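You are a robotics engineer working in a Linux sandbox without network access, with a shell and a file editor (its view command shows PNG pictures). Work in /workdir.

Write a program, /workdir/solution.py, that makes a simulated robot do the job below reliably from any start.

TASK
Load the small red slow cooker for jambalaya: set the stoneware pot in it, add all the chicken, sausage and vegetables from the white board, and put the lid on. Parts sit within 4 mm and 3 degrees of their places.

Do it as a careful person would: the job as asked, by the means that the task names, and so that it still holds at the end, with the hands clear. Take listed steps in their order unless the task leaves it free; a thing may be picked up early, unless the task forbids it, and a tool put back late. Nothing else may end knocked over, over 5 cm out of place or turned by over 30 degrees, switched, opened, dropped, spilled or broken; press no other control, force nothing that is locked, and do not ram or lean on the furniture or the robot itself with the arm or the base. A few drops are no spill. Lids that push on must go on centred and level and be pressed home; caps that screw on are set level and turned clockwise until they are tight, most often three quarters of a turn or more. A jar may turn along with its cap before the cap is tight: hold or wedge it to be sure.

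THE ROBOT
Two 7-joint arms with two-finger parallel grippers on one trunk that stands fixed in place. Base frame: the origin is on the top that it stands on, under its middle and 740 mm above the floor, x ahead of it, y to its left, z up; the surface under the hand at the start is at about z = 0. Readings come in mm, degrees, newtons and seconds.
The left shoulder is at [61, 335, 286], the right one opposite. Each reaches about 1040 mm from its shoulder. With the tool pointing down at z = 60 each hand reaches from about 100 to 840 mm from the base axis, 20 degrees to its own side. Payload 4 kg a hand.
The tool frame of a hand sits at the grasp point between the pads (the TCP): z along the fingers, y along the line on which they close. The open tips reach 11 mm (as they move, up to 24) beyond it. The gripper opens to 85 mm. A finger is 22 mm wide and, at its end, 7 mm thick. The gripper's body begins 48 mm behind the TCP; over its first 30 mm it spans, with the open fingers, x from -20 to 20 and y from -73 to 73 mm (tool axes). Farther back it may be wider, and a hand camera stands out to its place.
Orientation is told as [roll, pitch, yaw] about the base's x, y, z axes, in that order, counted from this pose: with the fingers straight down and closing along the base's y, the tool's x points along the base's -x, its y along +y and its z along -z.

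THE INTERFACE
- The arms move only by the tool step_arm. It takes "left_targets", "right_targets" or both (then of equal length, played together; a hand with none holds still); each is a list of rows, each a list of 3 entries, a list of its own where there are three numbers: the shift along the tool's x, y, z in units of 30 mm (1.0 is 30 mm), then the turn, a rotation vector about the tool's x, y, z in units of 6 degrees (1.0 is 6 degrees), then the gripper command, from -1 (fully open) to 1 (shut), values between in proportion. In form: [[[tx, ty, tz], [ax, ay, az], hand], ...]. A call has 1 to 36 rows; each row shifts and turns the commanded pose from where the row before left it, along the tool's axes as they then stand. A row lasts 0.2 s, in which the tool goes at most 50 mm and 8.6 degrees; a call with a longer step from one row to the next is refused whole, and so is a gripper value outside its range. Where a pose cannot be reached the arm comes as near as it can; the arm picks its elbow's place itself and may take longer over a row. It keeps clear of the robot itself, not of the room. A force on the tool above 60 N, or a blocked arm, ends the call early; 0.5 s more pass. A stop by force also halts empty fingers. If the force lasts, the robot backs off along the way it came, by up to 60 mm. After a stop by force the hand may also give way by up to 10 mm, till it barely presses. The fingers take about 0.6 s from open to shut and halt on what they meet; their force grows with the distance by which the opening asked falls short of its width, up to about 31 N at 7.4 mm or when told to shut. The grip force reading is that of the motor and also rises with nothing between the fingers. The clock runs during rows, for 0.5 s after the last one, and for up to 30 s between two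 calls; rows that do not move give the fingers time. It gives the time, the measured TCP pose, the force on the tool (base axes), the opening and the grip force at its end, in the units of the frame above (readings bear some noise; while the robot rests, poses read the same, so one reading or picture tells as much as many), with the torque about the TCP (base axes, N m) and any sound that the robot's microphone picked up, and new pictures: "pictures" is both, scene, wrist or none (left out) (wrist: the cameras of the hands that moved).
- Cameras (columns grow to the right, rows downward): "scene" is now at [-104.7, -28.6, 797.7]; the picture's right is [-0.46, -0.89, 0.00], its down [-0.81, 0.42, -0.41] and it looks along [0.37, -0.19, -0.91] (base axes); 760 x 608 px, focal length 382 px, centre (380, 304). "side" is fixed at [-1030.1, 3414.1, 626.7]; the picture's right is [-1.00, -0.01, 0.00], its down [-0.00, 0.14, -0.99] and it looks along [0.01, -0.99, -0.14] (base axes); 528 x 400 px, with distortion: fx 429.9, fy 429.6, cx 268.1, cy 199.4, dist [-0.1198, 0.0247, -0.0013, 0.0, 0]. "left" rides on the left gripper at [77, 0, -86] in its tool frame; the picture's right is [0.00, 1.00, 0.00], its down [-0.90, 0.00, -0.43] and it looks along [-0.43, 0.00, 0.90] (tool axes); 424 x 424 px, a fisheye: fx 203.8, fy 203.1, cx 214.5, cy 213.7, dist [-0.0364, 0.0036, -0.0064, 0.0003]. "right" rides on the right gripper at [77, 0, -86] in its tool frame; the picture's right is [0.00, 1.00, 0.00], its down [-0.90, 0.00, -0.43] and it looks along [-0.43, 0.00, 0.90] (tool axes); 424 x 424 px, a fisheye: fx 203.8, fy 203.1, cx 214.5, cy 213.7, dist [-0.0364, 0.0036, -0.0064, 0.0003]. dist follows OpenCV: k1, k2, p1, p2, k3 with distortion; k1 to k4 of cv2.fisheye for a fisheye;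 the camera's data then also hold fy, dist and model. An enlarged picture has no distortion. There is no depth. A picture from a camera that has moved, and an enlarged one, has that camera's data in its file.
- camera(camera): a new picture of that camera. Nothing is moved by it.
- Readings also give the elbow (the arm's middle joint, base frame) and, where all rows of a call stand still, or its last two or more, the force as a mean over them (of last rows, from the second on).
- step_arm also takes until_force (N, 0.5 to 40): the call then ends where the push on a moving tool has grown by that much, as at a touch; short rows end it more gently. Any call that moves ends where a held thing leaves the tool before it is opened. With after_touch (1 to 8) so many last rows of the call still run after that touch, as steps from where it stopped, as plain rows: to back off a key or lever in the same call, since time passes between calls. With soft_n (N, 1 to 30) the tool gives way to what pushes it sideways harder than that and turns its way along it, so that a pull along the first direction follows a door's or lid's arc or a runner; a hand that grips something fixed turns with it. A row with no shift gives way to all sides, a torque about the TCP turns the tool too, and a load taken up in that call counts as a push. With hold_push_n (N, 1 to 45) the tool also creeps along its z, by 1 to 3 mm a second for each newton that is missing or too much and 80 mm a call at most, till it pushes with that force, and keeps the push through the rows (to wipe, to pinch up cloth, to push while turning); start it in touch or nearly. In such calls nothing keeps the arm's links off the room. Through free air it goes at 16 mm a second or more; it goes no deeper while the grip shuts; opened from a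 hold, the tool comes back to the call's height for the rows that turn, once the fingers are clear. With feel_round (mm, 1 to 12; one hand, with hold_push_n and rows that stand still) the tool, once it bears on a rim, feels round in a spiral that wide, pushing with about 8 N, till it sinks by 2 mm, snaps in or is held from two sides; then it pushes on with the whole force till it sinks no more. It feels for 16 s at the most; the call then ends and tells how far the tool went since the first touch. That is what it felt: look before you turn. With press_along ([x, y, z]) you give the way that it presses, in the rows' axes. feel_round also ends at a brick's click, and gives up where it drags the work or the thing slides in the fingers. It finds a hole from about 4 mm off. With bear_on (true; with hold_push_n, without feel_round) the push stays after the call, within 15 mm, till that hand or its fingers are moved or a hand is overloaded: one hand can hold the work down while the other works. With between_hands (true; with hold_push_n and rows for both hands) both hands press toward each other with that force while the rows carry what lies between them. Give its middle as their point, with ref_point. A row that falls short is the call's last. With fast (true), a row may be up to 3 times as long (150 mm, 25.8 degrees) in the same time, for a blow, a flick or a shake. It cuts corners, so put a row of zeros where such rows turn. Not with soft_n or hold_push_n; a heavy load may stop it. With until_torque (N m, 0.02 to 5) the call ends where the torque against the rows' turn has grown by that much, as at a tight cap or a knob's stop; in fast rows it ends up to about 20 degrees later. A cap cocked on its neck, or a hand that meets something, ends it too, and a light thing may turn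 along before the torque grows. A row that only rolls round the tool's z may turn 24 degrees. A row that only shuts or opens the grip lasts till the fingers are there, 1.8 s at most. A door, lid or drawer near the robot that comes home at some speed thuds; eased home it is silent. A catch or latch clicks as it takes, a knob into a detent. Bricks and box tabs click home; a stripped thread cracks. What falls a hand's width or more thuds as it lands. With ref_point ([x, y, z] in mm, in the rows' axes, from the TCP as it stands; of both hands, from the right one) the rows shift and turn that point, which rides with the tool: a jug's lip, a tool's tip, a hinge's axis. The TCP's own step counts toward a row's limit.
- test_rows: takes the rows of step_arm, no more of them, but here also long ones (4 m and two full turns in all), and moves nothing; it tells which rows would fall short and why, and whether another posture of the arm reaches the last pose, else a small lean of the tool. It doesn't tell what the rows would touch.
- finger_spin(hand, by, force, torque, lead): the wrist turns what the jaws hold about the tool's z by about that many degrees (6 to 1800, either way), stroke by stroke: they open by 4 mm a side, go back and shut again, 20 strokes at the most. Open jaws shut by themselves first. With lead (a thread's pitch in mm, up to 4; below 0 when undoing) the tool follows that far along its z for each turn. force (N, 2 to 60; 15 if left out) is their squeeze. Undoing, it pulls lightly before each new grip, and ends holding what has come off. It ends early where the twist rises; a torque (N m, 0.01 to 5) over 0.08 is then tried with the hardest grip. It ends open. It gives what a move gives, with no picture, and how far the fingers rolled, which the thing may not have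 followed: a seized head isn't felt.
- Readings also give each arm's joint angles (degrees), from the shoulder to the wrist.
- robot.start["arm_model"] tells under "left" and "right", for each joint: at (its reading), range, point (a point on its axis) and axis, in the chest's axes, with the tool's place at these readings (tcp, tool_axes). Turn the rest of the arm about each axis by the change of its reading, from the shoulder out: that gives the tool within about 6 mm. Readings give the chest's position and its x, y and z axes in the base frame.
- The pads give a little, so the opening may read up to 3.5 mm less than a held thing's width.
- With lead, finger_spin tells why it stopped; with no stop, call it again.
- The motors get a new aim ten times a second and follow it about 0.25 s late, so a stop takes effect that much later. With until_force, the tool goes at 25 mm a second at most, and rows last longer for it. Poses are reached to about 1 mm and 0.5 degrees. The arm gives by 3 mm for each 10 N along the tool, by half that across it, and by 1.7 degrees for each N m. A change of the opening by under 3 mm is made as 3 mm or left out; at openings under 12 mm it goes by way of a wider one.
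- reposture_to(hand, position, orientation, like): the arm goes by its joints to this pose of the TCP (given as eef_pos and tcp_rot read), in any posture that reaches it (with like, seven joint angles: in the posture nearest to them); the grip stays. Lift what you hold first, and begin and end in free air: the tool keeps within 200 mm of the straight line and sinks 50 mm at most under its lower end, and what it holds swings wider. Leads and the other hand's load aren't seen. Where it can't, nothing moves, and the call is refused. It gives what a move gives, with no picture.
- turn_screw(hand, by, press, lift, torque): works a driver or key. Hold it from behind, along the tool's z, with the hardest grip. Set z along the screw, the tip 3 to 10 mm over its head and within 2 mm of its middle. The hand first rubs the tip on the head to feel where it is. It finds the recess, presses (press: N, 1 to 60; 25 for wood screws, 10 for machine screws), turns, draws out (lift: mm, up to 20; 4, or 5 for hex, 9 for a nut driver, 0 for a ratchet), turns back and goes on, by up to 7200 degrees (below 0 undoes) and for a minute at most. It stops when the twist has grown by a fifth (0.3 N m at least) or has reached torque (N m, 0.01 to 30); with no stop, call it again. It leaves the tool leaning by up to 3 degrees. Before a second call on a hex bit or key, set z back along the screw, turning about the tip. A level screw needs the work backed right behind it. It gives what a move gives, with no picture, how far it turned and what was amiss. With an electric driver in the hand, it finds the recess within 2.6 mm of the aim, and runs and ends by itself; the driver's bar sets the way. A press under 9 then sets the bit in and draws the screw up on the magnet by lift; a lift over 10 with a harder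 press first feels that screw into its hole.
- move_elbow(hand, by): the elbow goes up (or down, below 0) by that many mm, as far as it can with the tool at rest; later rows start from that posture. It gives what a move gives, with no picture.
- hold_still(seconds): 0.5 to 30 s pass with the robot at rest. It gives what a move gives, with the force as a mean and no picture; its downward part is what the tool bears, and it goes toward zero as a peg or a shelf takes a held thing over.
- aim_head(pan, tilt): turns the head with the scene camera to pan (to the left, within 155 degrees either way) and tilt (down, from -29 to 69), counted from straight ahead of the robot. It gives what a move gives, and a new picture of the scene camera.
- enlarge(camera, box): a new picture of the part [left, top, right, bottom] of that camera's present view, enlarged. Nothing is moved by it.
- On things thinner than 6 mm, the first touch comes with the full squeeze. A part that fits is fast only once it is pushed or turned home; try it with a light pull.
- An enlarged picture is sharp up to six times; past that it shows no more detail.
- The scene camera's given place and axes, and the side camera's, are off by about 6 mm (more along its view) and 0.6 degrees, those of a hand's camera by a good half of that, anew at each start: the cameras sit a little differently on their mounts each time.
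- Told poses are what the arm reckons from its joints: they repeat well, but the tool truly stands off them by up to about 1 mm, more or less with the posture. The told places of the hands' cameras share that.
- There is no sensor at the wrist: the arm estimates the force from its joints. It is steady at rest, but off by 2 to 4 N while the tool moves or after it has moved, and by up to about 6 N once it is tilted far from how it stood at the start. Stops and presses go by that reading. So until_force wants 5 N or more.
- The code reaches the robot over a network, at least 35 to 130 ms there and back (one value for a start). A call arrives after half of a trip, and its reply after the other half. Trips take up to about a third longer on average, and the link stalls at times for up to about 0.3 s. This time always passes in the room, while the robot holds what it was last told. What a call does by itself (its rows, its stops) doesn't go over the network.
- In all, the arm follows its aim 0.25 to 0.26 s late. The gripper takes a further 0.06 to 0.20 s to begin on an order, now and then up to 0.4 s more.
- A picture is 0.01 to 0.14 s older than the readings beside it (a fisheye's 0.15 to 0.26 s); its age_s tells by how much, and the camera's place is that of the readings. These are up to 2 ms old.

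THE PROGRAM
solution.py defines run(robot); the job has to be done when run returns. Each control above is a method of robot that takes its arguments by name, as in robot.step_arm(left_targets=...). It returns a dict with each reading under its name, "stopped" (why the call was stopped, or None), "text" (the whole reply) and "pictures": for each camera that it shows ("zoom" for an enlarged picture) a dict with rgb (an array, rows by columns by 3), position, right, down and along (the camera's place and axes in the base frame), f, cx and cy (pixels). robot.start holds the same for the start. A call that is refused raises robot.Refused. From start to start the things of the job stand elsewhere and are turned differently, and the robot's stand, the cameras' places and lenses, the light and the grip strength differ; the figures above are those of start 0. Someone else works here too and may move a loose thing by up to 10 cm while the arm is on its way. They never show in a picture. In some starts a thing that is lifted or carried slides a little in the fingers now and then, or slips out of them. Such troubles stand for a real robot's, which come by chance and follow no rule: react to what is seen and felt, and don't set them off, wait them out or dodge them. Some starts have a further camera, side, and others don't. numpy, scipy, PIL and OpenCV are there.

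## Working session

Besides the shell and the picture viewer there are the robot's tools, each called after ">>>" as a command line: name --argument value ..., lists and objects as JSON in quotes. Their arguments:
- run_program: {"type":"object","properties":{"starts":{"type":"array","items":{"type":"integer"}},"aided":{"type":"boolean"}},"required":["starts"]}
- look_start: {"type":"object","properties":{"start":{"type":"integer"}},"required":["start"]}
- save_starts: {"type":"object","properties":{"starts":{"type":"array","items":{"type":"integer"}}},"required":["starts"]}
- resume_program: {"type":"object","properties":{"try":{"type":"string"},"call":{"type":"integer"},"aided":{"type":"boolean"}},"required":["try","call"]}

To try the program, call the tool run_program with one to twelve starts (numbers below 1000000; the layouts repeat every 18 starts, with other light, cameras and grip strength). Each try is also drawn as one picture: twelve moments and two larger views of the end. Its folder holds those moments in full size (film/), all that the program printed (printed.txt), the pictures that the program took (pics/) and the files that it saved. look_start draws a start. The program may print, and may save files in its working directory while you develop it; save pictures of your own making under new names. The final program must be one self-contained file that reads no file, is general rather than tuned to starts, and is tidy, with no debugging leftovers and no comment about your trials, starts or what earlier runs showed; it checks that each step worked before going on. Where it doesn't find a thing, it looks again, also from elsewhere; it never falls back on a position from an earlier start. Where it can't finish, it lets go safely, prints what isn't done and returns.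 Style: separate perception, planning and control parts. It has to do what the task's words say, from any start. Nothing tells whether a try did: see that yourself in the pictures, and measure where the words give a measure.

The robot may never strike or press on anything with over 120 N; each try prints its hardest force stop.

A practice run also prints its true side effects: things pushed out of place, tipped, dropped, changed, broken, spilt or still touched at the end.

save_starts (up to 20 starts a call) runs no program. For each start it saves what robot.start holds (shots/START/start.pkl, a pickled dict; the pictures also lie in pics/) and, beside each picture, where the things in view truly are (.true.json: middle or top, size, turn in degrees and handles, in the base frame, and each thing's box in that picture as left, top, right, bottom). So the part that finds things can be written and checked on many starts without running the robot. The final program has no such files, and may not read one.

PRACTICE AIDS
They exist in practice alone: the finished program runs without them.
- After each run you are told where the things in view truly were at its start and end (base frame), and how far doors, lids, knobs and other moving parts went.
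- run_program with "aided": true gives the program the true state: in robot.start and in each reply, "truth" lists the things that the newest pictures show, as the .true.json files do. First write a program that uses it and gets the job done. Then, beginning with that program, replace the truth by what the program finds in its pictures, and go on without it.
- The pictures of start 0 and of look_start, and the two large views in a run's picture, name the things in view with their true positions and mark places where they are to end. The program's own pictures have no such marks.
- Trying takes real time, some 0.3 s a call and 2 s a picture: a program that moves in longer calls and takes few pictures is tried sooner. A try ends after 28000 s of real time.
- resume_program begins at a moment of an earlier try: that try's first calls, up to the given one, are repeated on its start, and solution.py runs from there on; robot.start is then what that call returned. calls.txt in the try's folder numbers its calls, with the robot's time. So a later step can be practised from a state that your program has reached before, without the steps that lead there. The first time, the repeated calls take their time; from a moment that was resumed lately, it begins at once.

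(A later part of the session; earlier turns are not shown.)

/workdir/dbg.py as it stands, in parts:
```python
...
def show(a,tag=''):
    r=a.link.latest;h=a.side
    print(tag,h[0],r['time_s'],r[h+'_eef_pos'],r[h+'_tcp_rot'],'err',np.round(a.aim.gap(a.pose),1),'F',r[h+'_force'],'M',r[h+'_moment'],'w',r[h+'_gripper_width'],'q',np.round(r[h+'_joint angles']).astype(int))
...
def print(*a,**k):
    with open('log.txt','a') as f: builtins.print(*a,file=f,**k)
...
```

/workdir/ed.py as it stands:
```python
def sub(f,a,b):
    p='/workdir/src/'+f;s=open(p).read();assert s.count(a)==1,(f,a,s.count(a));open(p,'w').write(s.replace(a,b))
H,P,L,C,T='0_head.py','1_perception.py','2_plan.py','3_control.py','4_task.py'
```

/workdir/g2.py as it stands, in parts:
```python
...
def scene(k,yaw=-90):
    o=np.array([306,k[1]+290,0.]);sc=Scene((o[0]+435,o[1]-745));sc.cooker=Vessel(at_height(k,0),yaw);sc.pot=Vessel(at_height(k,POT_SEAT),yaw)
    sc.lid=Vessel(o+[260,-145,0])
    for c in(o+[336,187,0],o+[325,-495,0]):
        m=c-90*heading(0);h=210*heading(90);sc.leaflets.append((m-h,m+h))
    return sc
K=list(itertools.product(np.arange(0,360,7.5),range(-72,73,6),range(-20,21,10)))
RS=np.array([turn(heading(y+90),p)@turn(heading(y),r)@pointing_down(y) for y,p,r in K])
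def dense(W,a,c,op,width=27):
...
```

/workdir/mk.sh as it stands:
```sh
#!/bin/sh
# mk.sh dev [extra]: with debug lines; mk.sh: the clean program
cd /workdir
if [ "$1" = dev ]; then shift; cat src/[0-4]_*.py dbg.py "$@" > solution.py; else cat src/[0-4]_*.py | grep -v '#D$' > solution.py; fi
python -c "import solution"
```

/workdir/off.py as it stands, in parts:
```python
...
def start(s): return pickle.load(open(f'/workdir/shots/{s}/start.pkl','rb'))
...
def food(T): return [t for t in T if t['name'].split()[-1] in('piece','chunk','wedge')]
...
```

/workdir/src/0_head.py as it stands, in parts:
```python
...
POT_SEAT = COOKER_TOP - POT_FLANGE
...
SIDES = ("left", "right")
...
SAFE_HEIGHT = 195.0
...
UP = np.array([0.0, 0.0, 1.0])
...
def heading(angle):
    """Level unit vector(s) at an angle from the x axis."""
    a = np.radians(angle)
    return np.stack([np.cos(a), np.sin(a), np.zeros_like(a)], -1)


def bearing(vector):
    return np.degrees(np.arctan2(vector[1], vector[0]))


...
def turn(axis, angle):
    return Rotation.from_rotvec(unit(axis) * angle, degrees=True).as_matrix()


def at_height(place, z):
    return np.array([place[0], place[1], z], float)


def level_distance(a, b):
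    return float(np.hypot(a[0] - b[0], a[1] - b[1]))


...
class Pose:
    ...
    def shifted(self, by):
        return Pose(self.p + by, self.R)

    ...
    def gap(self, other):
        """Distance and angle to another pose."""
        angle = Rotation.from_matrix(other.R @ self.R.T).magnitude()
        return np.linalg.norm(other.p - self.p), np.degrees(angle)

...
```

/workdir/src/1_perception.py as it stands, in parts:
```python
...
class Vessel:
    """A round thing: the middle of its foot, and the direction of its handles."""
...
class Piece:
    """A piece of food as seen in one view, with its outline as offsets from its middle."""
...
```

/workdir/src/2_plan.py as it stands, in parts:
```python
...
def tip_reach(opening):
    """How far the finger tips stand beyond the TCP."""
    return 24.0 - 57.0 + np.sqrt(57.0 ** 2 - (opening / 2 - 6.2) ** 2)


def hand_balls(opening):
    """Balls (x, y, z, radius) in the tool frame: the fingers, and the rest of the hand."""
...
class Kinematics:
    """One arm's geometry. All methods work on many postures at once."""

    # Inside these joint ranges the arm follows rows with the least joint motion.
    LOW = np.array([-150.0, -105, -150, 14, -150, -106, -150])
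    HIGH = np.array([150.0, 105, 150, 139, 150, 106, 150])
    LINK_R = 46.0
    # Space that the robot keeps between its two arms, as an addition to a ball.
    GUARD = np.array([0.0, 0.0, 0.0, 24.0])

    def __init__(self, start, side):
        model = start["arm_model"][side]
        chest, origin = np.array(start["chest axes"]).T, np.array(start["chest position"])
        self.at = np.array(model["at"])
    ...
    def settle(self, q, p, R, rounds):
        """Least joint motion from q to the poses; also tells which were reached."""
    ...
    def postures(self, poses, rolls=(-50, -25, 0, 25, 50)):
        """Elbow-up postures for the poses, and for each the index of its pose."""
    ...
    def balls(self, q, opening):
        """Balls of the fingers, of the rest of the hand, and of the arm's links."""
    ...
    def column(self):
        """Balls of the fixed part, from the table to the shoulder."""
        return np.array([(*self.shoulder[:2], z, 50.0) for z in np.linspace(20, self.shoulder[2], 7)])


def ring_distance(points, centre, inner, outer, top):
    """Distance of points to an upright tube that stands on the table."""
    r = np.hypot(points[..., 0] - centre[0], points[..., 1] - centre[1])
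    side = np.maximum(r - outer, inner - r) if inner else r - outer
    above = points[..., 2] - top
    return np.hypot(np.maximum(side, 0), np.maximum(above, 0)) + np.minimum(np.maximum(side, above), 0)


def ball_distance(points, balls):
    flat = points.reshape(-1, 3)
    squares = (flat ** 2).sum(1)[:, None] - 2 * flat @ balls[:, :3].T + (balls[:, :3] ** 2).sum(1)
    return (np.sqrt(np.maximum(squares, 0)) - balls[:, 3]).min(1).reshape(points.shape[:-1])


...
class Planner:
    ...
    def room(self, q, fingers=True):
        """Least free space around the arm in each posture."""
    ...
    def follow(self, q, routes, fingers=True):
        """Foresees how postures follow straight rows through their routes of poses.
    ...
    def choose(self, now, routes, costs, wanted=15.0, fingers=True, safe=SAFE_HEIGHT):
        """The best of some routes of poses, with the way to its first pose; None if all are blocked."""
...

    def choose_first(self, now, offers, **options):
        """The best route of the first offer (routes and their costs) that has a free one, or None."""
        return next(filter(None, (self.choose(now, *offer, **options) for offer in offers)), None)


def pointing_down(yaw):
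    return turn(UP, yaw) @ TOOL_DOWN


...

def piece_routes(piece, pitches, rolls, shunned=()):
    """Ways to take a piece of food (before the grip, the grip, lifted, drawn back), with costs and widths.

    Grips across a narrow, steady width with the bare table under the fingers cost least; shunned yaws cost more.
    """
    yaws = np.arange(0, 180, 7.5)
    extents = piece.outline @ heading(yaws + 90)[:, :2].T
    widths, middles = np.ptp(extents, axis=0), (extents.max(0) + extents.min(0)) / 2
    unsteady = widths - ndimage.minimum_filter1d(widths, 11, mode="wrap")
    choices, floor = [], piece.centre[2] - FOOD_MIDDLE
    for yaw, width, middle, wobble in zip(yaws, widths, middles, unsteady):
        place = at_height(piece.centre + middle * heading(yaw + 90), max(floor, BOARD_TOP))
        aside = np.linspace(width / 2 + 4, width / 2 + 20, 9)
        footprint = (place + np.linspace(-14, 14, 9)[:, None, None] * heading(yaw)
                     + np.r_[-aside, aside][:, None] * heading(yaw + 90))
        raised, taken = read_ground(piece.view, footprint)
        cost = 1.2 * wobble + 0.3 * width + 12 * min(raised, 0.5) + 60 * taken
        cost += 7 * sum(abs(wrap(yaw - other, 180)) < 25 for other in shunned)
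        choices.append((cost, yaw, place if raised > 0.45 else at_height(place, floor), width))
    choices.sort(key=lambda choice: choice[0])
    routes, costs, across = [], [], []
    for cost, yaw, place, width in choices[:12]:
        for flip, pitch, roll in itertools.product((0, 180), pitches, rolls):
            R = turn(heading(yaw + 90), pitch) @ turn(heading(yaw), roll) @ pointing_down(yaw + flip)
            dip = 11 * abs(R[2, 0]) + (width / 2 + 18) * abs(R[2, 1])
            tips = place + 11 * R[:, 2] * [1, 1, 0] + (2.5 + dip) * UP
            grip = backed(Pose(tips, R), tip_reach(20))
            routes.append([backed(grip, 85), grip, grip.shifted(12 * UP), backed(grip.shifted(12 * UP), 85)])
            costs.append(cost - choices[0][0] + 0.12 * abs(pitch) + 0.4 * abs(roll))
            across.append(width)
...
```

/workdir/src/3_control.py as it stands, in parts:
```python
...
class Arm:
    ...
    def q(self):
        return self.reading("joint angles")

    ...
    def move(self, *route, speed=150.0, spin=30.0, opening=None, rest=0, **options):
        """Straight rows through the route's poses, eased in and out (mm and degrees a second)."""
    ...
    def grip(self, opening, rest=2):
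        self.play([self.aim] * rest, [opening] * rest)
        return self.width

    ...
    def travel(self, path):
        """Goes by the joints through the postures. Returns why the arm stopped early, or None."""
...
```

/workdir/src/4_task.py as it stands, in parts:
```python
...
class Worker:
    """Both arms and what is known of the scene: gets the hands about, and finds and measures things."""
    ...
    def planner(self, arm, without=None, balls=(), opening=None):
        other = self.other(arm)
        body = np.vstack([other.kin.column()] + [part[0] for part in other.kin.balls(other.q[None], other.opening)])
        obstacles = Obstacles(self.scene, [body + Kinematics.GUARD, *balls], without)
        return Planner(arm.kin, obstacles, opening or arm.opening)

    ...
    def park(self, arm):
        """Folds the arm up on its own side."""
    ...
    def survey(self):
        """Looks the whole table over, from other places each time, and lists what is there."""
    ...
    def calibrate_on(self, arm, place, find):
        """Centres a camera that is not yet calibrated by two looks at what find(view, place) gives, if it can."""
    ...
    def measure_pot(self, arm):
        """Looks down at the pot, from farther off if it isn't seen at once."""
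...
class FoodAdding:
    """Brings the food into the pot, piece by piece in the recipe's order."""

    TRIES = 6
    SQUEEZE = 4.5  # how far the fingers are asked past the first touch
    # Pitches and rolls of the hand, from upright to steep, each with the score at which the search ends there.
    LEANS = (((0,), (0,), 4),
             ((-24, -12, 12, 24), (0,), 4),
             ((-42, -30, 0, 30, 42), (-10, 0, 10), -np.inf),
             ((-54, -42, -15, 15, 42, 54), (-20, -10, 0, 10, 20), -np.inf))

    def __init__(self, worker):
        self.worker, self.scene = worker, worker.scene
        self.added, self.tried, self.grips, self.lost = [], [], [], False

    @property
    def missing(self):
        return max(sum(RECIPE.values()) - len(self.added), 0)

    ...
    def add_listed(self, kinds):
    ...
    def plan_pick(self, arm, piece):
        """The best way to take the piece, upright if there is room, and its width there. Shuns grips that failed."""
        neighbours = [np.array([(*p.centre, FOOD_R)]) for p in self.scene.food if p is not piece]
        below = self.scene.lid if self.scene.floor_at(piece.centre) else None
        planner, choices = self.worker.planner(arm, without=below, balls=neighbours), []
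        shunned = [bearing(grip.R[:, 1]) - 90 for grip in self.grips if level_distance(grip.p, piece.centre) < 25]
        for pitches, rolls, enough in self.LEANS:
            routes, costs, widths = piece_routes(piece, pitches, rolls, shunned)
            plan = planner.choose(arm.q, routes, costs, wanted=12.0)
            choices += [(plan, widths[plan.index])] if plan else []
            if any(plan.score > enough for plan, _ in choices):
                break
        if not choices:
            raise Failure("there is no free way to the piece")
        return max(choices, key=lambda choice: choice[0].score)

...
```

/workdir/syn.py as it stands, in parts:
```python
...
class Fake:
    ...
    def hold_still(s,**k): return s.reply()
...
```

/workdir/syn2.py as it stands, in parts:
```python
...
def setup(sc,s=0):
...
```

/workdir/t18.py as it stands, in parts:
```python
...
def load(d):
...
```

```bash
cd /workdir && cat > g3.py <<'E'
from g2 import *
def parts(pl,q):
    tips,hand,links=(b[0] for b in pl.kin.balls(q[None],pl.opening));ob=pl.obstacles;out={}
    for n,B,m in(('tip',tips,0),('hand',hand,0),('link',links,12)):
        X,r=B[:,:3],B[:,3]+m
        for on,d in(('cooker',np.minimum(ring_distance(X,*ob.tubes[0]),ring_distance(X,*ob.tubes[1]))),('balls',ball_distance(X,ob.balls)),('table',X[:,2]-20 if n!='tip' else X[:,2]+99)):
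            j=(d-r).argmin();out[f'{n}{j}/{on}']=(d-r)[j]
    o=np.vstack([hand,links[-4:]]);d=ball_distance(o[:,:3],pl.kin.column())-o[:,3]-12;out[f'own{d.argmin()}']=d.min()
    return ' '.join(f'{k}:{v:.0f}' for k,v in sorted(out.items(),key=lambda t:t[1])[:4])
for k,r,da in(((343,-252),152,1),((343,-252),140,0),((343,-252),165,0),((343,-252),180,0),((298,-240),152,-10),((298,-240),152,0),((298,-240),165,0),((298,-240),165,-10),((298,-240),165,-20)):
    sc=scene(k);W=setup(sc,0);a0=bearing(np.array([61,-335])-k);c=sc.cooker.centre+r*heading(a0+da)+15*UP
    print(k,r,da,c[:2].round(),round(level_distance(c,(61,-335))))
    for a in W.arms:
        t=time.time();room,key=dense(W,a,c,40)
        if key is None: continue
        R=RS[K.index(key)];p=at_height(c,0)+11*R[:,2]*[1,1,0]+(2.5+11*abs(R[2,0])+27*abs(R[2,1]))*UP-tip_reach(20)*R[:,2]
        pl=W.planner(a,opening=40);q,_=a.kin.postures([Pose(p,R)],rolls=(-70,-50,-25,0,25,50,70));q=q[pl.room(q).argmax()]
        print('   ',a.side,round(room),key,R[:,2].round(1),q.round(),parts(pl,q),round(time.time()-t,1))
print(hand_balls(40)[1])
E
python g3.py
```

```text
(343, -252) 152 1 [ 198. -297.] 142
    left -1 (np.float64(345.0), -24, -20) [ 0.3 -0.4 -0.9] [ 69.  52. -25.  97.  87.  31.  42.] hand3/balls:-1 tip11/balls:4 link17/balls:10 hand15/cooker:10 0.8
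    right 4 (np.float64(247.5), 54, -20) [-0.   0.8 -0.6] [ -21.   74.   51.  138.  -56.   83. -145.] hand3/table:4 hand3/cooker:8 tip12/cooker:9 tip13/balls:14 0.4
(343, -252) 140 0 [ 209. -292.] 154
    left -2 (np.float64(172.5), 30, 20) [ 0.4 -0.4 -0.8] [  88.   51.   -0.   97.   78.   25. -147.] tip7/balls:-2 hand0/balls:-0 hand9/cooker:1 link17/balls:3 0.3
    right -2 (np.float64(285.0), 60, 20) [ 0.1  0.9 -0.5] [ -27.   81.   51.  138.  -58.   89. -116.] tip12/cooker:-2 hand14/table:-1 hand3/cooker:0 tip12/balls:3 0.3
(343, -252) 165 0 [ 185. -299.] 129
    left 2 (np.float64(337.5), -18, -20) [ 0.1 -0.4 -0.9] [ 80.  48.  -0.  96.  22.  10. 104.] hand2/balls:2 hand15/cooker:8 tip11/balls:10 hand3/table:16 0.3
    right 8 (np.float64(277.5), 54, 0) [-0.1  0.8 -0.6] [  -7.   90.   71.  138.  -56.  102. -115.] hand3/table:8 hand3/cooker:11 own1:12 tip14/balls:16 0.5
(343, -252) 180 0 [ 170. -303.] 114
    left 4 (np.float64(232.5), -24, 20) [ 0.  -0.5 -0.9] [ 62.  51. -25. 100.  88.  13. 146.] hand5/cooker:4 hand14/balls:7 tip0/balls:14 hand0/table:15 0.4
    right 9 (np.float64(277.5), 48, -10) [-0.3  0.7 -0.7] [  -9.   66.   51.  139.  -53.   72. -141.] hand4/cooker:9 hand3/table:10 own0:11 hand3/balls:18 0.3
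(298, -240) 152 -10 [ 149. -271.] 109
    left -5 (np.float64(270.0), -30, 20) [ 0.3 -0.5 -0.8] [ 93.  48.   0. 106.  97.  21.  80.] hand1/balls:-5 tip10/balls:-4 hand4/cooker:-2 tip12/cooker:9 0.4
    right -9 (np.float64(322.5), -42, -20) [ 0.3 -0.7 -0.7] [ 56.  65. -49. 138.  55.  67. -27.] hand3/balls:-9 tip11/balls:-2 link14/balls:1 own0:4 0.3
(298, -240) 152 0 [ 157. -297.] 103
    left -13 (np.float64(225.0), 0, -10) [-0.1  0.1 -1. ] [  78.   67.    0.   44.   -6.   77. -122.] hand10/cooker:-13 hand14/balls:-12 link17/balls:-12 tip3/balls:8 0.4
    right -3 (np.float64(307.5), 60, 20) [-0.2  0.9 -0.5] [ -35.   66.   25.  132.  -41.   62. -137.] hand3/cooker:-3 own0:-2 hand14/table:-1 tip12/balls:9 0.7
(298, -240) 165 0 [ 145. -301.] 90
    left -12 (np.float64(232.5), -24, 20) [ 0.  -0.5 -0.9] [ 81.  47.  -1. 102. -82.   2. -56.] hand5/cooker:-12 hand14/balls:-11 tip0/balls:-9 hand0/table:15 0.4
    right -4 (np.float64(285.0), 60, -10) [-0.4  0.8 -0.5] [  -9.   77.   51.  132.  -48.   81. -134.] own0:-4 hand4/cooker:-3 hand15/table:-0 tip15/cooker:16 0.3
(298, -240) 165 -10 [ 137. -274.] 97
    left -3 (np.float64(225.0), -18, 20) [ 0.  -0.4 -0.9] [ 98.  47.  25. 104. -79.  19. -59.] hand9/cooker:-3 hand15/balls:-1 tip15/balls:4 link7/balls:13 0.4
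    right -3 (np.float64(262.5), -42, 20) [ 0.3 -0.7 -0.7] [ 57.  65. -49. 138.  53.  66. -70.] hand3/balls:-3 link14/balls:-1 hand4/cooker:4 tip15/balls:7 0.3
(298, -240) 165 -20 [ 133. -245.] 115
    left 8 (np.float64(262.5), -24, 20) [ 0.3 -0.4 -0.9] [ 54.  71. -69. 107. 109.  73. 107.] hand3/balls:8 tip14/balls:11 hand4/cooker:12 hand0/table:15 0.3
    right 3 (np.float64(322.5), -36, -20) [ 0.2 -0.6 -0.8] [ 90.  45.   0. 138.  22.  38.  24.] link14/balls:3 hand3/balls:9 tip11/balls:12 hand3/table:12 0.3
[[   0.   -37.   -29.7   15. ]
 [   0.   -46.4  -58.    18. ]
 [   0.   -50.   -78.    19. ]
 [   0.    37.   -29.7   15. ]
 [   0.    46.4  -58.    18. ]
 [   0.    50.   -78.    19. ]
 [   0.     0.   -72.    26. ]
 [   0.     0.  -102.    38. ]
 [   0.     0.  -135.    42. ]
 [  78.     0.   -97.    21. ]
 [  52.     0.  -103.    13. ]
 [  58.   -28.  -150.    22. ]
 [  58.     0.  -150.    22. ]
 [  58.    28.  -150.    22. ]
 [ -44.    -7.   -94.    14. ]
 [ -44.     7.   -94.    14. ]
 [ -44.     0.  -112.    16. ]]
```

```bash
cd /workdir && python - <<'E'
from ed import *
sub(L,'''    def choose_first(self, now, offers, **options):''','''    def shortlist(self, poses, costs, wanted, count=100):
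        """Indices of the most promising poses, by their costs and the room that their best postures have."""
        q, index = self.kin.postures(poses)
        room = np.full(len(poses), -np.inf)
        for first in range(0, len(q), 500):
            np.maximum.at(room, index[first:first + 500], self.room(q[first:first + 500]))
        return np.argsort(np.where(room > 1, costs - 2 * np.minimum(room, wanted), np.inf))[:count]

    def choose_first(self, now, offers, **options):''')
sub(L,'''def piece_routes(piece, pitches, rolls, shunned=()):
    """Ways to take a piece of food (before the grip, the grip, lifted, drawn back), with costs and widths.
''','''def piece_routes(piece, pitches, rolls, count=12, shunned=()):
    """Ways to take a piece of food (before the grip, the grip, lifted, drawn back), with costs and widths.
''')
sub(L,'''    Grips across a narrow, steady width with the bare table under the fingers cost least; shunned yaws cost more.
''','''    Grips across a narrow, steady width with the bare table under the fingers cost least; shunned yaws cost more.
    So many of the cheapest yaws are used.
''')
sub(L,'in choices[:12]:','in choices[:count]:')
sub(T,'''    # Pitches and rolls of the hand, from upright to steep, each with the score at which the search ends there.
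    LEANS = (((0,), (0,), 4),
             ((-24, -12, 12, 24), (0,), 4),
             ((-42, -30, 0, 30, 42), (-10, 0, 10), -np.inf),
             ((-54, -42, -15, 15, 42, 54), (-20, -10, 0, 10, 20), -np.inf))
''','''    # Pitches, rolls and number of yaws of the hand, from upright to steep, and the score that ends the search there.
    LEANS = (((0,), (0,), 12, 4),
             ((-24, -12, 12, 24), (0,), 12, 4),
             ((-42, -30, 0, 30, 42), (-10, 0, 10), 12, -np.inf),
             (range(-66, 67, 6), (-20, -10, 0, 10, 20), 24, -np.inf))
''')
sub(T,'''        for pitches, rolls, enough in self.LEANS:
            routes, costs, widths = piece_routes(piece, pitches, rolls, shunned)
            plan = planner.choose(arm.q, routes, costs, wanted=12.0)
            choices += [(plan, widths[plan.index])] if plan else []
''','''        for pitches, rolls, count, enough in self.LEANS:
            routes, costs, widths = piece_routes(piece, pitches, rolls, count, shunned)
            best = planner.shortlist([route[1] for route in routes], costs, wanted=12.0)
            plan = planner.choose(arm.q, [routes[i] for i in best], costs[best], wanted=12.0)
            choices += [(plan, widths[best[plan.index]])] if plan else []
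''')
E
cat > g4.py <<'E'
from g2 import *
for k in eval(sys.argv[1]):
    sc=scene(k);W=setup(sc,0);FA=FoodAdding(W);a0=bearing(np.array([61,-335])-k);print('cooker',k,'gap',round(level_distance(k,(61,-335))-164),'az',round(a0%360))
    for a in W.arms: a.grip(float(os.environ.get('OP',50)))
    for r in eval(sys.argv[2]):
        line=f' {r} ';t=time.time()
        for da in range(-20,21,10):
            c=sc.cooker.centre+r*heading(a0+da)+15*UP
            if level_distance(c,(61,-335))<90: line+='      .      |';continue
            f=Piece('x',c,(heading(np.arange(0,360,30.))*13.5)[:,:2],None);sc.food=[f]
            for a in W.arms:
                try: p=FA.plan_pick(a,f)[0];line+=f' {p.score:4.0f}/{np.degrees(np.arccos(-p.route[1].R[2,2])):2.0f}'
                except Failure: line+='    -   '
            line+='|'
        print(line,round(time.time()-t),flush=True)
E
export OMP_NUM_THREADS=1 OPENBLAS_NUM_THREADS=1
(timeout 560 python g4.py "[(343,-252)]" "(152,140,165)" > a.txt 2>&1 &  OP=40 timeout 560 python g4.py "[(343,-252)]" "(152,140,165)" > b.txt 2>&1; wait); cat a.txt b.txt
```

```text
cooker (343, -252) gap 130 az 196
 152   -13/31    -   |  -13/27    -   |    -       -   |    -      -8/46|    -      -1/43| 26
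 140   -19/43    -   |  -21/27    -   |    -       -   |    -       -   |    -       -   | 29
 165    -7/30  -13/43|  -10/23    -   |  -20/27    -   |    -       0/42|    -       1/42| 26
cooker (343, -252) gap 130 az 196
 152   -11/30  -22/41|  -12/27    -   |    -       -   |    -      -6/46|    -      -0/43| 26
 140   -16/26    -   |  -19/27    -   |    -       -   |    -       -   |    -     -12/41| 32
 165    -4/30  -11/43|  -10/23  -23/46|  -20/27  -24/56|    -       1/42|    -       1/42| 25
```

```bash
cd /workdir && cat > g5.py <<'E'
from g2 import *
k=(343,-252);sc=scene(k);W=setup(sc,0);FA=FoodAdding(W);c=np.array([198,-298,15.])
f=Piece('x',c,(heading(np.arange(0,360,30.))*13.5)[:,:2],None);sc.food=[f]
for a in W.arms:
  for op in(50,40):
    pl=W.planner(a,opening=op);routes,costs,w=piece_routes(f,range(-66,67,6),(-20,-10,0,10,20),24)
    best=pl.shortlist([r[1] for r in routes],costs,12.);routes=[routes[i] for i in best]
    q,idx=a.kin.postures([r[1] for r in routes]);r=pl.room(q);print(a.side,op,'static',np.sort(r)[::-1][:8])
    for j in np.argsort(-r)[:4]:
        R=routes[idx[j]];lead=R[0].shifted(UP*max(SAFE_HEIGHT-R[0].p[2],0));qq=q[j][None];out=[]
        for P in(R[2],R[3],R[0],lead):
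            qq,rr=pl.follow(qq,[[P]]);out.append((round(float(np.clip(rr[0],-99,99)),1),round(float(pl.room(qq)[0])),qq[0][2:4].round()))
        print('   ',R[1].R[:,2].round(2),q[j].round(),round(r[j],1),out)
E
OMP_NUM_THREADS=1 OPENBLAS_NUM_THREADS=1 python g5.py
```

```text
left 50 static [-20.6 -20.6 -20.6 -20.6 -20.6 -20.7 -20.7 -20.7]
    [-0.2 -0.1 -1. ] [ 72.  62.  -0.  58. -14.  62. 100.] -20.6 [(-20.6, -19, array([ 0., 58.])), (-19.3, 9, array([ 0., 53.])), (5.1, 5, array([ 0., 54.])), (5.1, 13, array([ 1., 46.]))]
    [-0.2 -0.1 -1. ] [ 62.  64. -25.  57.  12.  62.  86.] -20.6 [(-20.6, -19, array([-25.,  57.])), (-19.3, 9, array([-26.,  52.])), (5.1, 5, array([-26.,  53.])), (5.1, 13, array([-27.,  45.]))]
    [-0.2 -0.1 -1. ] [ 82.  63.  25.  59. -37.  67. 112.] -20.6 [(-20.6, -19, array([25., 58.])), (-19.3, 9, array([27., 54.])), (5.1, 5, array([27., 55.])), (5.1, 13, array([28., 47.]))]
    [-0.2 -0.1 -1. ] [ 54.  71. -50.  57.  37.  67.  73.] -20.6 [(-20.6, -19, array([-50.,  57.])), (-19.3, 9, array([-52.,  52.])), (5.1, 5, array([-52.,  53.])), (5.1, 13, array([-53.,  45.]))]
left 40 static [-20.6 -20.6 -20.6 -20.6 -20.6 -20.7 -20.7 -20.7]
    [-0.2 -0.1 -1. ] [ 72.  62.  -0.  58. -14.  62. 100.] -20.6 [(-20.6, -19, array([ 0., 58.])), (-19.3, 8, array([ 0., 53.])), (3.9, 4, array([ 0., 54.])), (3.9, 13, array([ 1., 46.]))]
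    [-0.2 -0.1 -1. ] [ 62.  64. -25.  57.  12.  62.  86.] -20.6 [(-20.6, -19, array([-25.,  57.])), (-19.3, 8, array([-26.,  52.])), (3.9, 4, array([-26.,  53.])), (3.9, 13, array([-27.,  45.]))]
    [-0.2 -0.1 -1. ] [ 82.  63.  25.  59. -37.  67. 112.] -20.6 [(-20.6, -19, array([25., 58.])), (-19.3, 8, array([27., 54.])), (3.9, 4, array([27., 55.])), (3.9, 13, array([28., 47.]))]
    [-0.2 -0.1 -1. ] [ 54.  71. -50.  57.  37.  67.  73.] -20.6 [(-20.6, -19, array([-50.,  57.])), (-19.3, 8, array([-52.,  52.])), (3.9, 4, array([-52.,  53.])), (3.9, 13, array([-53.,  45.]))]
right 50 static [  4.7   1.7 -25.5 -25.5 -25.5 -25.5 -25.5 -25.9]
    [-0.   0.8 -0.6] [ -21.   73.   51.  138.  -56.   82. -145.] 4.7 [(4.7, 5, array([ 52., 138.])), (-99.0, 0, array([ 60., 128.])), (-99.0, 0, array([ 58., 128.])), (-99.0, 0, array([ 70., 127.]))]
    [ 0.   0.8 -0.6] [ -42.   62.   25.  139.  -52.   59. -133.] 1.7 [(-99.0, -6, array([ 26., 139.])), (-6.0, 0, array([ 34., 129.])), (-0.4, 0, array([ 33., 129.])), (-99.0, 0, array([ 40., 128.]))]
    [-0.2 -0.7 -0.7] [ 51.  47.   0. 132.  23.  44. -10.] -25.5 [(-25.5, -26, array([ -0., 132.])), (-26.0, -20, array([ -4., 122.])), (-20.2, -20, array([ -4., 122.])), (-20.2, 46, array([ -5., 118.]))]
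    [-0.2 -0.7 -0.7] [ 87.  59.  51. 133. -26.  45.  51.] -25.5 [(-25.5, -26, array([ 53., 134.])), (-26.0, -20, array([ 60., 123.])), (-20.2, -20, array([ 59., 123.])), (-20.2, 26, array([ 70., 119.]))]
right 40 static [  4.9   4.3   3.4   2.3   2.3   1.6 -26.9 -26.9]
    [-0.   0.8 -0.6] [ -21.   73.   51.  138.  -56.   82. -145.] 4.9 [(4.3, 4, array([ 52., 138.])), (-99.0, 0, array([ 60., 128.])), (-99.0, 0, array([ 58., 128.])), (-99.0, 0, array([ 70., 127.]))]
    [ 0.   0.8 -0.6] [ -42.   62.   25.  139.  -52.   59. -133.] 4.3 [(-99.0, -3, array([ 26., 139.])), (-3.5, 0, array([ 34., 129.])), (-0.4, 0, array([ 33., 129.])), (-99.0, 0, array([ 40., 128.]))]
    [-0.1  0.8 -0.6] [ -18.   72.   51.  138.  -56.   81. -139.] 3.4 [(3.2, 3, array([ 52., 138.])), (3.2, 8, array([ 60., 128.])), (8.0, 8, array([ 58., 128.])), (-99.0, 8, array([ 70., 126.]))]
    [-0.   0.8 -0.6] [ -20.   72.   51.  139.  -57.   81. -124.] 2.3 [(-99.0, -1, array([ 52., 139.])), (-1.0, 7, array([ 60., 129.])), (7.2, 7, array([ 59., 129.])), (7.2, 7, array([ 71., 127.]))]
```

```bash
cd /workdir && cat > g6.py <<'E'
from g2 import *
print(start(320)['arm_model']['right']['range'])
for name,hi4,lim7,rolls in(('as is',139,150,(-50,-25,0,25,50)),('elbow144',144,150,(-50,-25,0,25,50)),('elbow144 j7 165',144,165,(-50,-25,0,25,50)),('+rolls',139,150,(-75,-50,-25,0,25,50,75))):
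  Kinematics.HIGH[3]=hi4;Kinematics.HIGH[6]=lim7;Kinematics.LOW[6]=-lim7;Kinematics.postures.__defaults__=(rolls,)
  k=(343,-252);sc=scene(k);W=setup(sc,0);FA=FoodAdding(W);a0=bearing(np.array([61,-335])-k);a=W.arms[1];a.grip(float(sys.argv[1]));line=name
  for r,da in((152,1),(152,-5),(140,0),(140,10),(140,20),(165,0),(165,-10)):
    c=sc.cooker.centre+r*heading(a0+da)+15*UP
    f=Piece('x',c,(heading(np.arange(0,360,30.))*13.5)[:,:2],None);sc.food=[f]
    try: p=FA.plan_pick(a,f)[0];line+=f' {p.score:4.0f}/{np.degrees(np.arccos(-p.route[1].R[2,2])):2.0f}'
    except Failure: line+='    -   '
  print(line,flush=True)
E
export OMP_NUM_THREADS=1 OPENBLAS_NUM_THREADS=1
(python g6.py 50 > a.txt 2>&1 & python g6.py 40 > b.txt 2>&1; wait); cat a.txt b.txt
```

```text
[[-175.0, 175.0], [-126.0, 126.0], [-175.0, 175.0], [2.0, 145.0], [-175.0, 175.0], [-117.0, 117.0], [-175.0, 175.0]]
as is    -       -       -       -       -       -       -   
elbow144  -13/46    -       -       -      -8/31   -8/46  -19/41
elbow144 j7 165  -13/46    -       -       -      -8/31   -8/46  -19/41
+rolls    -       -       -       -       -     -14/54    -   
[[-175.0, 175.0], [-126.0, 126.0], [-175.0, 175.0], [2.0, 145.0], [-175.0, 175.0], [-117.0, 117.0], [-175.0, 175.0]]
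as is    -       -       -       -     -12/41  -24/56  -23/46
elbow144  -10/46    -       -       -      -7/31   -6/46  -19/41
elbow144 j7 165  -10/46    -       -       -      -7/31   -6/46  -19/41
+rolls    -       -       -       -     -12/41  -14/54  -23/46
```

```bash
cd /workdir && cat > exp.py <<'E'
def run(robot):
    w=Worker(robot);w.scene.walls=(741,-697);a=w.arms[1]
    for az,tilt,roll in((-20,0,0),(-60,46,25),(-60,46,50)):
        R=turn(heading(az+90),tilt)@pointing_down(az+180)
        def pose(d): return Pose(a.kin.shoulder+d*heading(az)+150*UP+a.kin.hand*R[:,2],R)
        q,_=a.kin.postures([pose(330)],rolls=(roll,))
        if not len(q):
            R=turn(heading(az+90),tilt)@pointing_down(az+90);q,_=a.kin.postures([pose(330)],rolls=(roll,))
        path=w.planner(a).path(a.q,q[0]);print('path',path is not None,a.travel(path or [q[0]]));show(a,'start')
        for d in range(250,180,-8):
            P=pose(d);want=a.kin.settle(a.q[None],P.p[None],P.R[None],8)[0][0]
            room=w.planner(a).room(want[None])[0]
            if room<0: print('room',room);break
            t=a.move(P,speed=50);print(d,'want',want.round(1),'got',a.q,'err',np.round(P.gap(a.pose),1),t,'room',round(room))
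        a.move(pose(330),speed=80)
E
./mk.sh dev exp.py
```

```text
(no output)
```

>>> run_program --starts '[320]' --aided true

```text
start 320: the program ran to its end; ended at 26 s after 16 calls; force stops 0; side effects: none; picture: runs/062_start320/film.png
truly, at the start (base frame, mm): small red slow cooker middle [351.0, -252.0, 59.0], turned -90.0 degrees; black stoneware pot middle [372.0, -535.0, 48.0], turned -10.0 degrees; chicken piece middle [272.0, 181.0, 18.0], turned 81.0 degrees; chicken piece middle [394.0, 28.0, 20.0], turned -76.0 degrees; tomato chunk middle [492.0, 76.0, 10.0], turned -117.0 degrees; tomato chunk middle [453.0, 135.0, 10.0], turned 8.0 degrees; celery piece middle [464.0, 189.0, 9.0], turned 45.0 degrees; celery piece middle [263.0, 81.0, 17.0], turned -60.0 degrees; bell pepper piece middle [106.0, 45.0, 9.0], turned -7.0 degrees; onion wedge middle [141.0, 199.0, 10.0], turned -101.0 degrees; sausage piece middle [216.0, 145.0, 20.0], turned 168.0 degrees; sausage piece middle [329.0, -23.0, 20.0], turned 23.0 degrees; sausage piece middle [175.0, -206.0, 12.0], turned 47.0 degrees; small glass lid middle [576.0, -101.0, 26.0], turned -99.0 degrees; shrimp platter leaflet middle [642.0, 235.0, 133.0], turned -90.0 degrees; cooked shrimp middle [449.0, 259.0, 16.0], turned -5.0 degrees
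truly, at the end (base frame, mm): small red slow cooker middle [351.0, -252.0, 59.0], turned -90.0 degrees; black stoneware pot middle [372.0, -535.0, 48.0], turned -10.0 degrees; chicken piece middle [272.0, 181.0, 18.0], turned 81.0 degrees; chicken piece middle [394.0, 28.0, 20.0], turned -76.0 degrees; tomato chunk middle [492.0, 76.0, 10.0], turned -117.0 degrees; tomato chunk middle [453.0, 135.0, 10.0], turned 8.0 degrees; celery piece middle [464.0, 189.0, 9.0], turned 45.0 degrees; celery piece middle [263.0, 81.0, 17.0], turned -60.0 degrees; bell pepper piece middle [106.0, 45.0, 9.0], turned -7.0 degrees; onion wedge middle [141.0, 199.0, 10.0], turned -101.0 degrees; sausage piece middle [216.0, 145.0, 20.0], turned 168.0 degrees; sausage piece middle [329.0, -23.0, 20.0], turned 23.0 degrees; sausage piece middle [175.0, -206.0, 12.0], turned 47.0 degrees; small glass lid middle [576.0, -101.0, 26.0], turned -99.0 degrees; small cooker dial middle [222.0, -251.0, 49.0], turned to 0.0 degrees (shut 0.0, open 180.0); shrimp platter leaflet middle [642.0, 235.0, 133.0], turned -90.0 degrees
truly, parts that move: small cooker dial turns from 0 (shut) to 180 (open) degrees: 0 at the start, 0 to 0 on the way, 0 at the end
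```

```bash
cd /workdir && cut -c1-230 runs/061_start320/log.txt
```

```text
cut: runs/061_start320/log.txt: No such file or directory
```

```bash
cd /workdir && ls runs | tail -3; cut -c1-230 runs/062_start320/log.txt
```

```text
060_start322
060_start323
062_start320
path True None
start r 10.2 [370.0, -442.9, 126.8] [-0.2, -0.1, 160.1] err [0.5 0.2] F [0.9, 0.2, 0.2] M [-0.24, 0.19, 0.06] w 85.2 q [-21  19  -1 123   0  38   0]
250 want [-21.1  10.8  -0.9 136.2   0.3  33.1  -0.1] got [-21.2  10.8  -0.9 136.1   0.1  33.2   0.3] err [0.6 0.2] None room 128
242 want [-21.1   9.9  -0.9 137.4   0.3  32.7  -0. ] got [-21.3  10.   -0.9 137.3   0.1  32.8   0.5] err [0.1 0.2] None room 120
234 want [-21.1   9.   -0.9 138.6   0.3  32.3   0. ] got [-21.2   9.1  -1.  138.5   0.1  32.4   0.4] err [0.6 0.2] None room 112
226 want [-21.2   8.1  -0.9 139.9   0.3  32.    0. ] got [-21.4   8.1  -0.9 139.8   0.   32.1   0.5] err [0.5 0.2] None room 104
218 want [-21.2   7.2  -0.9 141.1   0.2  31.7   0.1] got [-21.3   7.3  -1.  141.    0.   31.8   0.5] err [0.5 0.2] None room 96
210 want [-21.3   6.3  -0.9 142.3   0.2  31.4   0.1] got [-21.5   6.4  -0.9 142.1  -0.1  31.5   0.7] err [0.6 0.2] None room 88
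202 want [-21.3   5.4  -1.  143.4   0.2  31.2   0.2] got [-21.4   5.5  -1.  143.4  -0.1  31.2   0.7] err [0.4 0.2] None room 80
194 want [-21.3   4.4  -1.  144.6   0.2  31.    0.2] got [-21.6   4.6  -0.9 144.5  -0.1  31.    0.8] err [0.6 0.2] None room 72
186 want [-21.4   3.4  -1.  145.8   0.1  30.8   0.3] got [-47.3   4.8 -28.1 145.    4.1  30.9  -4.1] err [0.3 0.1] None room 64
path True None
start r 24.4 [113.8, -423.1, 221.1] [-0.2, -46.0, 120.0] err [0.2 0.2] F [-0.7, 0.9, -0.8] M [-0.07, -0.05, 0.12] w 85.2 q [-78  21 -22 122   3  84  -8]
room -12.5192882263729
path True None
start r 26.2 [113.6, -422.8, 220.7] [-0.1, -46.0, 120.0] err [0.4 0.1] F [-1.3, 0.9, 0.0] M [-0.06, -0.14, 0.18] w 85.2 q [-94  26 -45 122   7  85 -19]
room -11.620165275296301
```

```bash
cd /workdir && python - <<'E'
from ed import *
sub(L,'HIGH = np.array([150.0, 105, 150, 139, 150, 106, 150])','HIGH = np.array([150.0, 105, 150, 143, 150, 106, 150])')
E
export OMP_NUM_THREADS=1 OPENBLAS_NUM_THREADS=1
(timeout 570 python g4.py "[(343,-252),(348,-290),(348,-190)]" "(140,152,165)" > a.txt 2>&1 &  timeout 570 python g4.py "[(298,-240),(296,-290),(298,-190)]" "(140,152,165)" > b.txt 2>&1; wait); cat a.txt b.txt
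```

```text
cooker (343, -252) gap 130 az 196
 140   -19/43    -   |  -21/27    -   |    -       -   |    -       -   |    -      -9/36| 37
 152   -13/31  -18/36|  -13/27    -   |    -     -14/46|    -      -3/43|    -      -1/43| 34
 165    -7/30  -13/43|  -10/23  -21/41|  -20/27   -8/46|    -       0/42|    -       5/30| 32
cooker (348, -290) gap 127 az 189
 140   -10/31  -19/31|    -       -   |    -       -   |    -       -   |    -      -9/41| 39
 152    -7/12  -16/43|  -14/27    -   |    -       -   |    -      -5/43|    -       1/42| 31
 165    -6/31   -8/42|  -10/23  -17/41|    -     -24/51|    -      -0/43|    -       4/31| 30
cooker (348, -190) gap 158 az 207
 140   -11/31    -   |  -15/21    -   |    -       -   |    -       -   |    -      -7/31| 33
 152    -3/24  -12/31|  -13/24    -   |  -20/27  -14/46|    -      -7/42|    -      -4/42| 29
 165    -1/12  -14/31|   -9/31  -16/36|  -18/31   -8/41|   -2/ 6   -3/42|   -7/ 6    6/30| 28
cooker (298, -240) gap 91 az 202
 140   -21/27    -   |    -       -   |    -       -   |    -       -   |    -     -12/41| 37
 152   -16/21    -   |    -       -   |    -       -   |    -      -9/43|    -      -2/42| 34
 165   -14/23  -17/36|    -       -   |    -       -   |    -      -9/43|    -       1/42| 32
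cooker (296, -290) gap 75 az 191
 140     -       -   |    -       -   |    -       -   |    -       -   |    -     -10/46| 37
 152     -     -20/36|    -       -   |      .      |    -       -   |    -      -2/43| 28
 165   -18/23  -12/42|      .      |      .      |      .      |    -       1/42| 11
cooker (298, -190) gap 114 az 211
 140   -13/27    -   |    -       -   |    -       -   |    -       -   |    -     -15/41| 36
 152   -16/31  -22/51|  -18/23    -   |    -       -   |    -     -13/41|    -      -5/36| 30
 165   -11/24  -18/31|  -19/21    -   |    -       -   |    -      -5/43|    -      -7/43| 30
```

```bash
cd /workdir && ./mk.sh dev && grep -c '#D$' solution.py
```

```text
32
```

>>> run_program --starts '[320]' --aided true

```text
start 320: the program ran to its end; ended at 961 s after 621 calls; force stops 0; side effects: none; picture: runs/063_start320/film.png
truly, at the start (base frame, mm): small red slow cooker middle [351.0, -252.0, 59.0], turned -90.0 degrees; black stoneware pot middle [372.0, -535.0, 48.0], turned -10.0 degrees; chicken piece middle [272.0, 181.0, 18.0], turned 81.0 degrees; chicken piece middle [394.0, 28.0, 20.0], turned -76.0 degrees; tomato chunk middle [492.0, 76.0, 10.0], turned -117.0 degrees; tomato chunk middle [453.0, 135.0, 10.0], turned 8.0 degrees; celery piece middle [464.0, 189.0, 9.0], turned 45.0 degrees; celery piece middle [263.0, 81.0, 17.0], turned -60.0 degrees; bell pepper piece middle [106.0, 45.0, 9.0], turned -7.0 degrees; onion wedge middle [141.0, 199.0, 10.0], turned -101.0 degrees; sausage piece middle [216.0, 145.0, 20.0], turned 168.0 degrees; sausage piece middle [329.0, -23.0, 20.0], turned 23.0 degrees; sausage piece middle [175.0, -206.0, 12.0], turned 47.0 degrees; small glass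 lid middle [576.0, -101.0, 26.0], turned -99.0 degrees; shrimp platter leaflet middle [642.0, 235.0, 133.0], turned -90.0 degrees; cooked shrimp middle [449.0, 259.0, 16.0], turned -5.0 degrees
truly, at the end (base frame, mm): small red slow cooker middle [351.0, -252.0, 59.0], turned -90.0 degrees; black stoneware pot middle [343.0, -251.0, 84.0], turned -89.0 degrees; chicken piece middle [308.0, -253.0, 54.0], turned 8.0 degrees; chicken piece middle [384.0, -228.0, 54.0], turned -148.0 degrees; tomato chunk middle [366.0, -213.0, 77.0], turned 149.0 degrees; tomato chunk middle [407.0, -245.0, 58.0], turned -36.0 degrees; celery piece middle [333.0, -314.0, 59.0], turned 15.0 degrees; celery piece middle [334.0, -231.0, 75.0], turned -180.0 degrees; bell pepper piece middle [393.0, -277.0, 51.0], turned -16.0 degrees; onion wedge middle [357.0, -272.0, 52.0], turned 115.0 degrees; sausage piece middle [322.0, -289.0, 54.0], turned 48.0 degrees; sausage piece middle [344.0, -206.0, 54.0], turned -64.0 degrees; sausage piece middle [372.0, -301.0, 54.0], turned -101.0 degrees; small glass lid middle [344.0, -250.0, 150.0], turned -99.0 degrees; small cooker dial middle [222.0, -251.0, 49.0], turned to 0.0 degrees (shut 0.0, open 180.0); cooked shrimp middle [269.0, 425.0, 16.0], turned -20.0 degrees
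truly, parts that move: small cooker dial turns from 0 (shut) to 180 (open) degrees: 0 at the start, 0 to 0 on the way, 0 at the end
```

```bash
cd /workdir; grep -n -i 'sausage\|FAILED\|  !' runs/063_start320/log.txt | cut -c1-220 | head -30; tail -2 runs/063_start320/log.txt | cut -c1-200; grep -n '#D$' src/4_task.py | cut -c1-210
```

```text
2:    11 celery(462,189) celery(259,78) chicken(268,182) chicken(390,25) onion(135,196) pepper(102,45) sausage(319,-9) sausage(175,-198) sausage(213,145) tomato(487,75) tomato(449,134)
47:piece sausage [ 175.1 -198.2   15. ] right tries 0 t 235.0
49:  piece [ 174.5 -207.5   15. ] None TRUE sausage piece err [-0.5 -1.5] z [0.0, 24.0] yaw 47.0 tilt 0
56:piece sausage [324.  -25.1  15. ] right tries 0 t 298.7
58:  piece [325.8 -17.6  15. ] None TRUE sausage piece err [-1.2  1.4] z [8.0, 32.0] yaw 24.0 tilt 0
66:piece sausage [210.9 143.   15. ] right tries 0 t 364.8
68:  piece [209.1 147.4  15. ] None TRUE sausage piece err [-1.9 -0.6] z [8.0, 32.0] yaw 169.0 tilt 0
118:    ! 423 step_arm stopped in row 3 (right hand): the held thing left the tool; the commanded pose is now the measured one
120:FAILED piece the piece has slipped from the fingers
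168:end 960.8 ['chicken', 'chicken', 'sausage', 'sausage', 'sausage', 'onion', 'pepper', 'celery', 'celery', 'tomato', 'tomato']
The cooker is loaded.
end 960.8 ['chicken', 'chicken', 'sausage', 'sausage', 'sausage', 'onion', 'pepper', 'celery', 'celery', 'tomato', 'tomato']
44:        if trouble or plan.score<3: show(arm,f'  begin path {len(plan.path)} score {plan.score:.1f} {trouble}')  #D
97:        report(self)  #D
132:            check(self,'cooker',cooker)  #D
155:                check(self,'pot',pot)  #D
170:                print('FAILED',step.__name__,sys.exc_info()[1])  #D
204:        print('pot plan',round(plan.score,1),'aside',round(wrap(bearing(grip.p-pot.centre)-pot.yaw,180)))  #D
210:        show(arm,f'pot grip {arm.reading("grasp_force")}')  #D
215:            print('   carry',arm.width,arm.reading('force'))  #D
218:        show(arm,'pot over')  #D
242:        print('align',round(level_distance(pot.centre, cooker.centre),1),round(wrap(pot.yaw - cooker.yaw, 180),1))  #D
312:            print('rim',[(p.kind,p.centre-self.scene.pot.centre) for p in pieces])  #D
335:        print('piece',piece.kind,piece.centre,arm.side,'tries',tries,'t',arm.link.latest['time_s'])  #D
339:            print('  not confirmed',piece and piece.kind)  #D
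410:        print('  grasp',piece.centre,'slant',round(piece.slant),'score',round(plan.score,1),'width',round(width),'tcp',grip.p,'lean',round(np.degrees(np.arccos(min(1,-grip.R[2,2])))));check(self.worker,'pie
456:        print('  drop',low.p-self.scene.pot.centre,'score',round(plan.score,1),'contents',len(contents),'w',arm.width,arm.reading('grasp_force'))  #D
506:        print('  righting',round(plan.score,1),plan.index,grip.p,truth(arm.link.seen,'small glass'))  #D
522:        check(self.worker,'lid',self.scene.lid)  #D
524:        if pot: print('lid on',circle.centre-pot.centre,round(circle.share,2),round(circle.radius,1))  #D
543:            print('  in hand',band and (band.centre-place,band.share,band.radius))  #D
590:    print('end',worker.link.latest['time_s'],food.added)  #D
```

```bash
cd /workdir && python - <<'E'
import pickle
st=pickle.load(open('shots/320/start.pkl','rb'))
keep={k:st[k] for k in('arm_model','chest axes','chest position')}
open('exp.py','w').write('''
KEEP=%r
class Proxy:
    def __init__(s,robot):
        s.r=robot;s.Refused=robot.Refused
        s.start={**KEEP,**robot.hold_still(seconds=0.5)}
        s.start['pictures']={h:robot.camera(camera=h)['pictures'][h] for h in SIDES}
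    def __getattr__(s,n): return getattr(s.r,n)
def run(robot):
    w=Worker(Proxy(robot));s=w.scene;a=w.arms[1];s.walls=(741,-697)
    s.cooker=Vessel(np.array([343.,-252,0]),-90.);s.pot=Vessel(np.array([345.,-252,POT_SEAT]),-90.)
    for b in w.arms: b.opening=b.width
    w.survey();food=FoodAdding(w)
    w.calibrate_on(a,min(s.food,key=lambda p:level_distance(p.centre,(390,60))).centre,food.piece_at)
    w.measure_pot(a)
    s.food=[p for p in s.food if p.kind!='sausage' or p.centre[1]<-200]
    food.add_listed(['sausage']);print('added',food.added);w.park(a)
'''%keep)
E
./mk.sh dev exp.py
```

```text
(no output)
```

>>> resume_program --try "060_start320" --call 207 --aided true

```text
start 320: the program crashed; ended at 385 s after 24 calls; force stops 0; side effects: none; picture: runs/064_start320/film.png
truly, at the start (base frame, mm): small red slow cooker middle [351.0, -252.0, 59.0], turned -90.0 degrees; black stoneware pot middle [372.0, -535.0, 48.0], turned -10.0 degrees; chicken piece middle [272.0, 181.0, 18.0], turned 81.0 degrees; chicken piece middle [394.0, 28.0, 20.0], turned -76.0 degrees; tomato chunk middle [492.0, 76.0, 10.0], turned -117.0 degrees; tomato chunk middle [453.0, 135.0, 10.0], turned 8.0 degrees; celery piece middle [464.0, 189.0, 9.0], turned 45.0 degrees; celery piece middle [263.0, 81.0, 17.0], turned -60.0 degrees; bell pepper piece middle [106.0, 45.0, 9.0], turned -7.0 degrees; onion wedge middle [141.0, 199.0, 10.0], turned -101.0 degrees; sausage piece middle [216.0, 145.0, 20.0], turned 168.0 degrees; sausage piece middle [329.0, -23.0, 20.0], turned 23.0 degrees; sausage piece middle [175.0, -206.0, 12.0], turned 47.0 degrees; small glass lid middle [576.0, -101.0, 26.0], turned -99.0 degrees; shrimp platter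 leaflet middle [642.0, 235.0, 133.0], turned -90.0 degrees; cooked shrimp middle [449.0, 259.0, 16.0], turned -5.0 degrees
truly, at the end (base frame, mm): small red slow cooker middle [351.0, -252.0, 59.0], turned -90.0 degrees; black stoneware pot middle [345.0, -252.0, 84.0], turned -90.0 degrees; chicken piece middle [308.0, -254.0, 54.0], turned 6.0 degrees; chicken piece middle [385.0, -228.0, 54.0], turned -150.0 degrees; tomato chunk middle [492.0, 76.0, 10.0], turned -117.0 degrees; tomato chunk middle [453.0, 135.0, 10.0], turned 8.0 degrees; celery piece middle [464.0, 189.0, 9.0], turned 45.0 degrees; celery piece middle [259.0, 83.0, 17.0], turned -59.0 degrees; bell pepper piece middle [106.0, 45.0, 9.0], turned -7.0 degrees; onion wedge middle [141.0, 199.0, 10.0], turned -101.0 degrees; sausage piece middle [211.0, 146.0, 20.0], turned 169.0 degrees; sausage piece middle [328.0, -19.0, 20.0], turned 24.0 degrees; sausage piece middle [198.0, -298.0, 12.0], turned 46.0 degrees; small glass lid middle [576.0, -101.0, 26.0], turned -99.0 degrees; cooked shrimp middle [359.0, 259.0, 16.0], turned -10.0 degrees; cooked shrimp middle [449.0, 259.0, 16.0], turned -5.0 degrees
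truly, parts that move: small cooker dial turns from 0 (shut) to 180 (open) degrees: 0 at the start, 0 to 0 on the way, 0 at the end
Traceback (most recent call last):
  File "solution.py", line 1998, in run
    w.measure_pot(a)
    ~~~~~~~~~~~~~^^^
  File "solution.py", line 1516, in measure_pot
    raise Failure("the pot is not seen")
<run_path>.Failure: the pot is not seen
```

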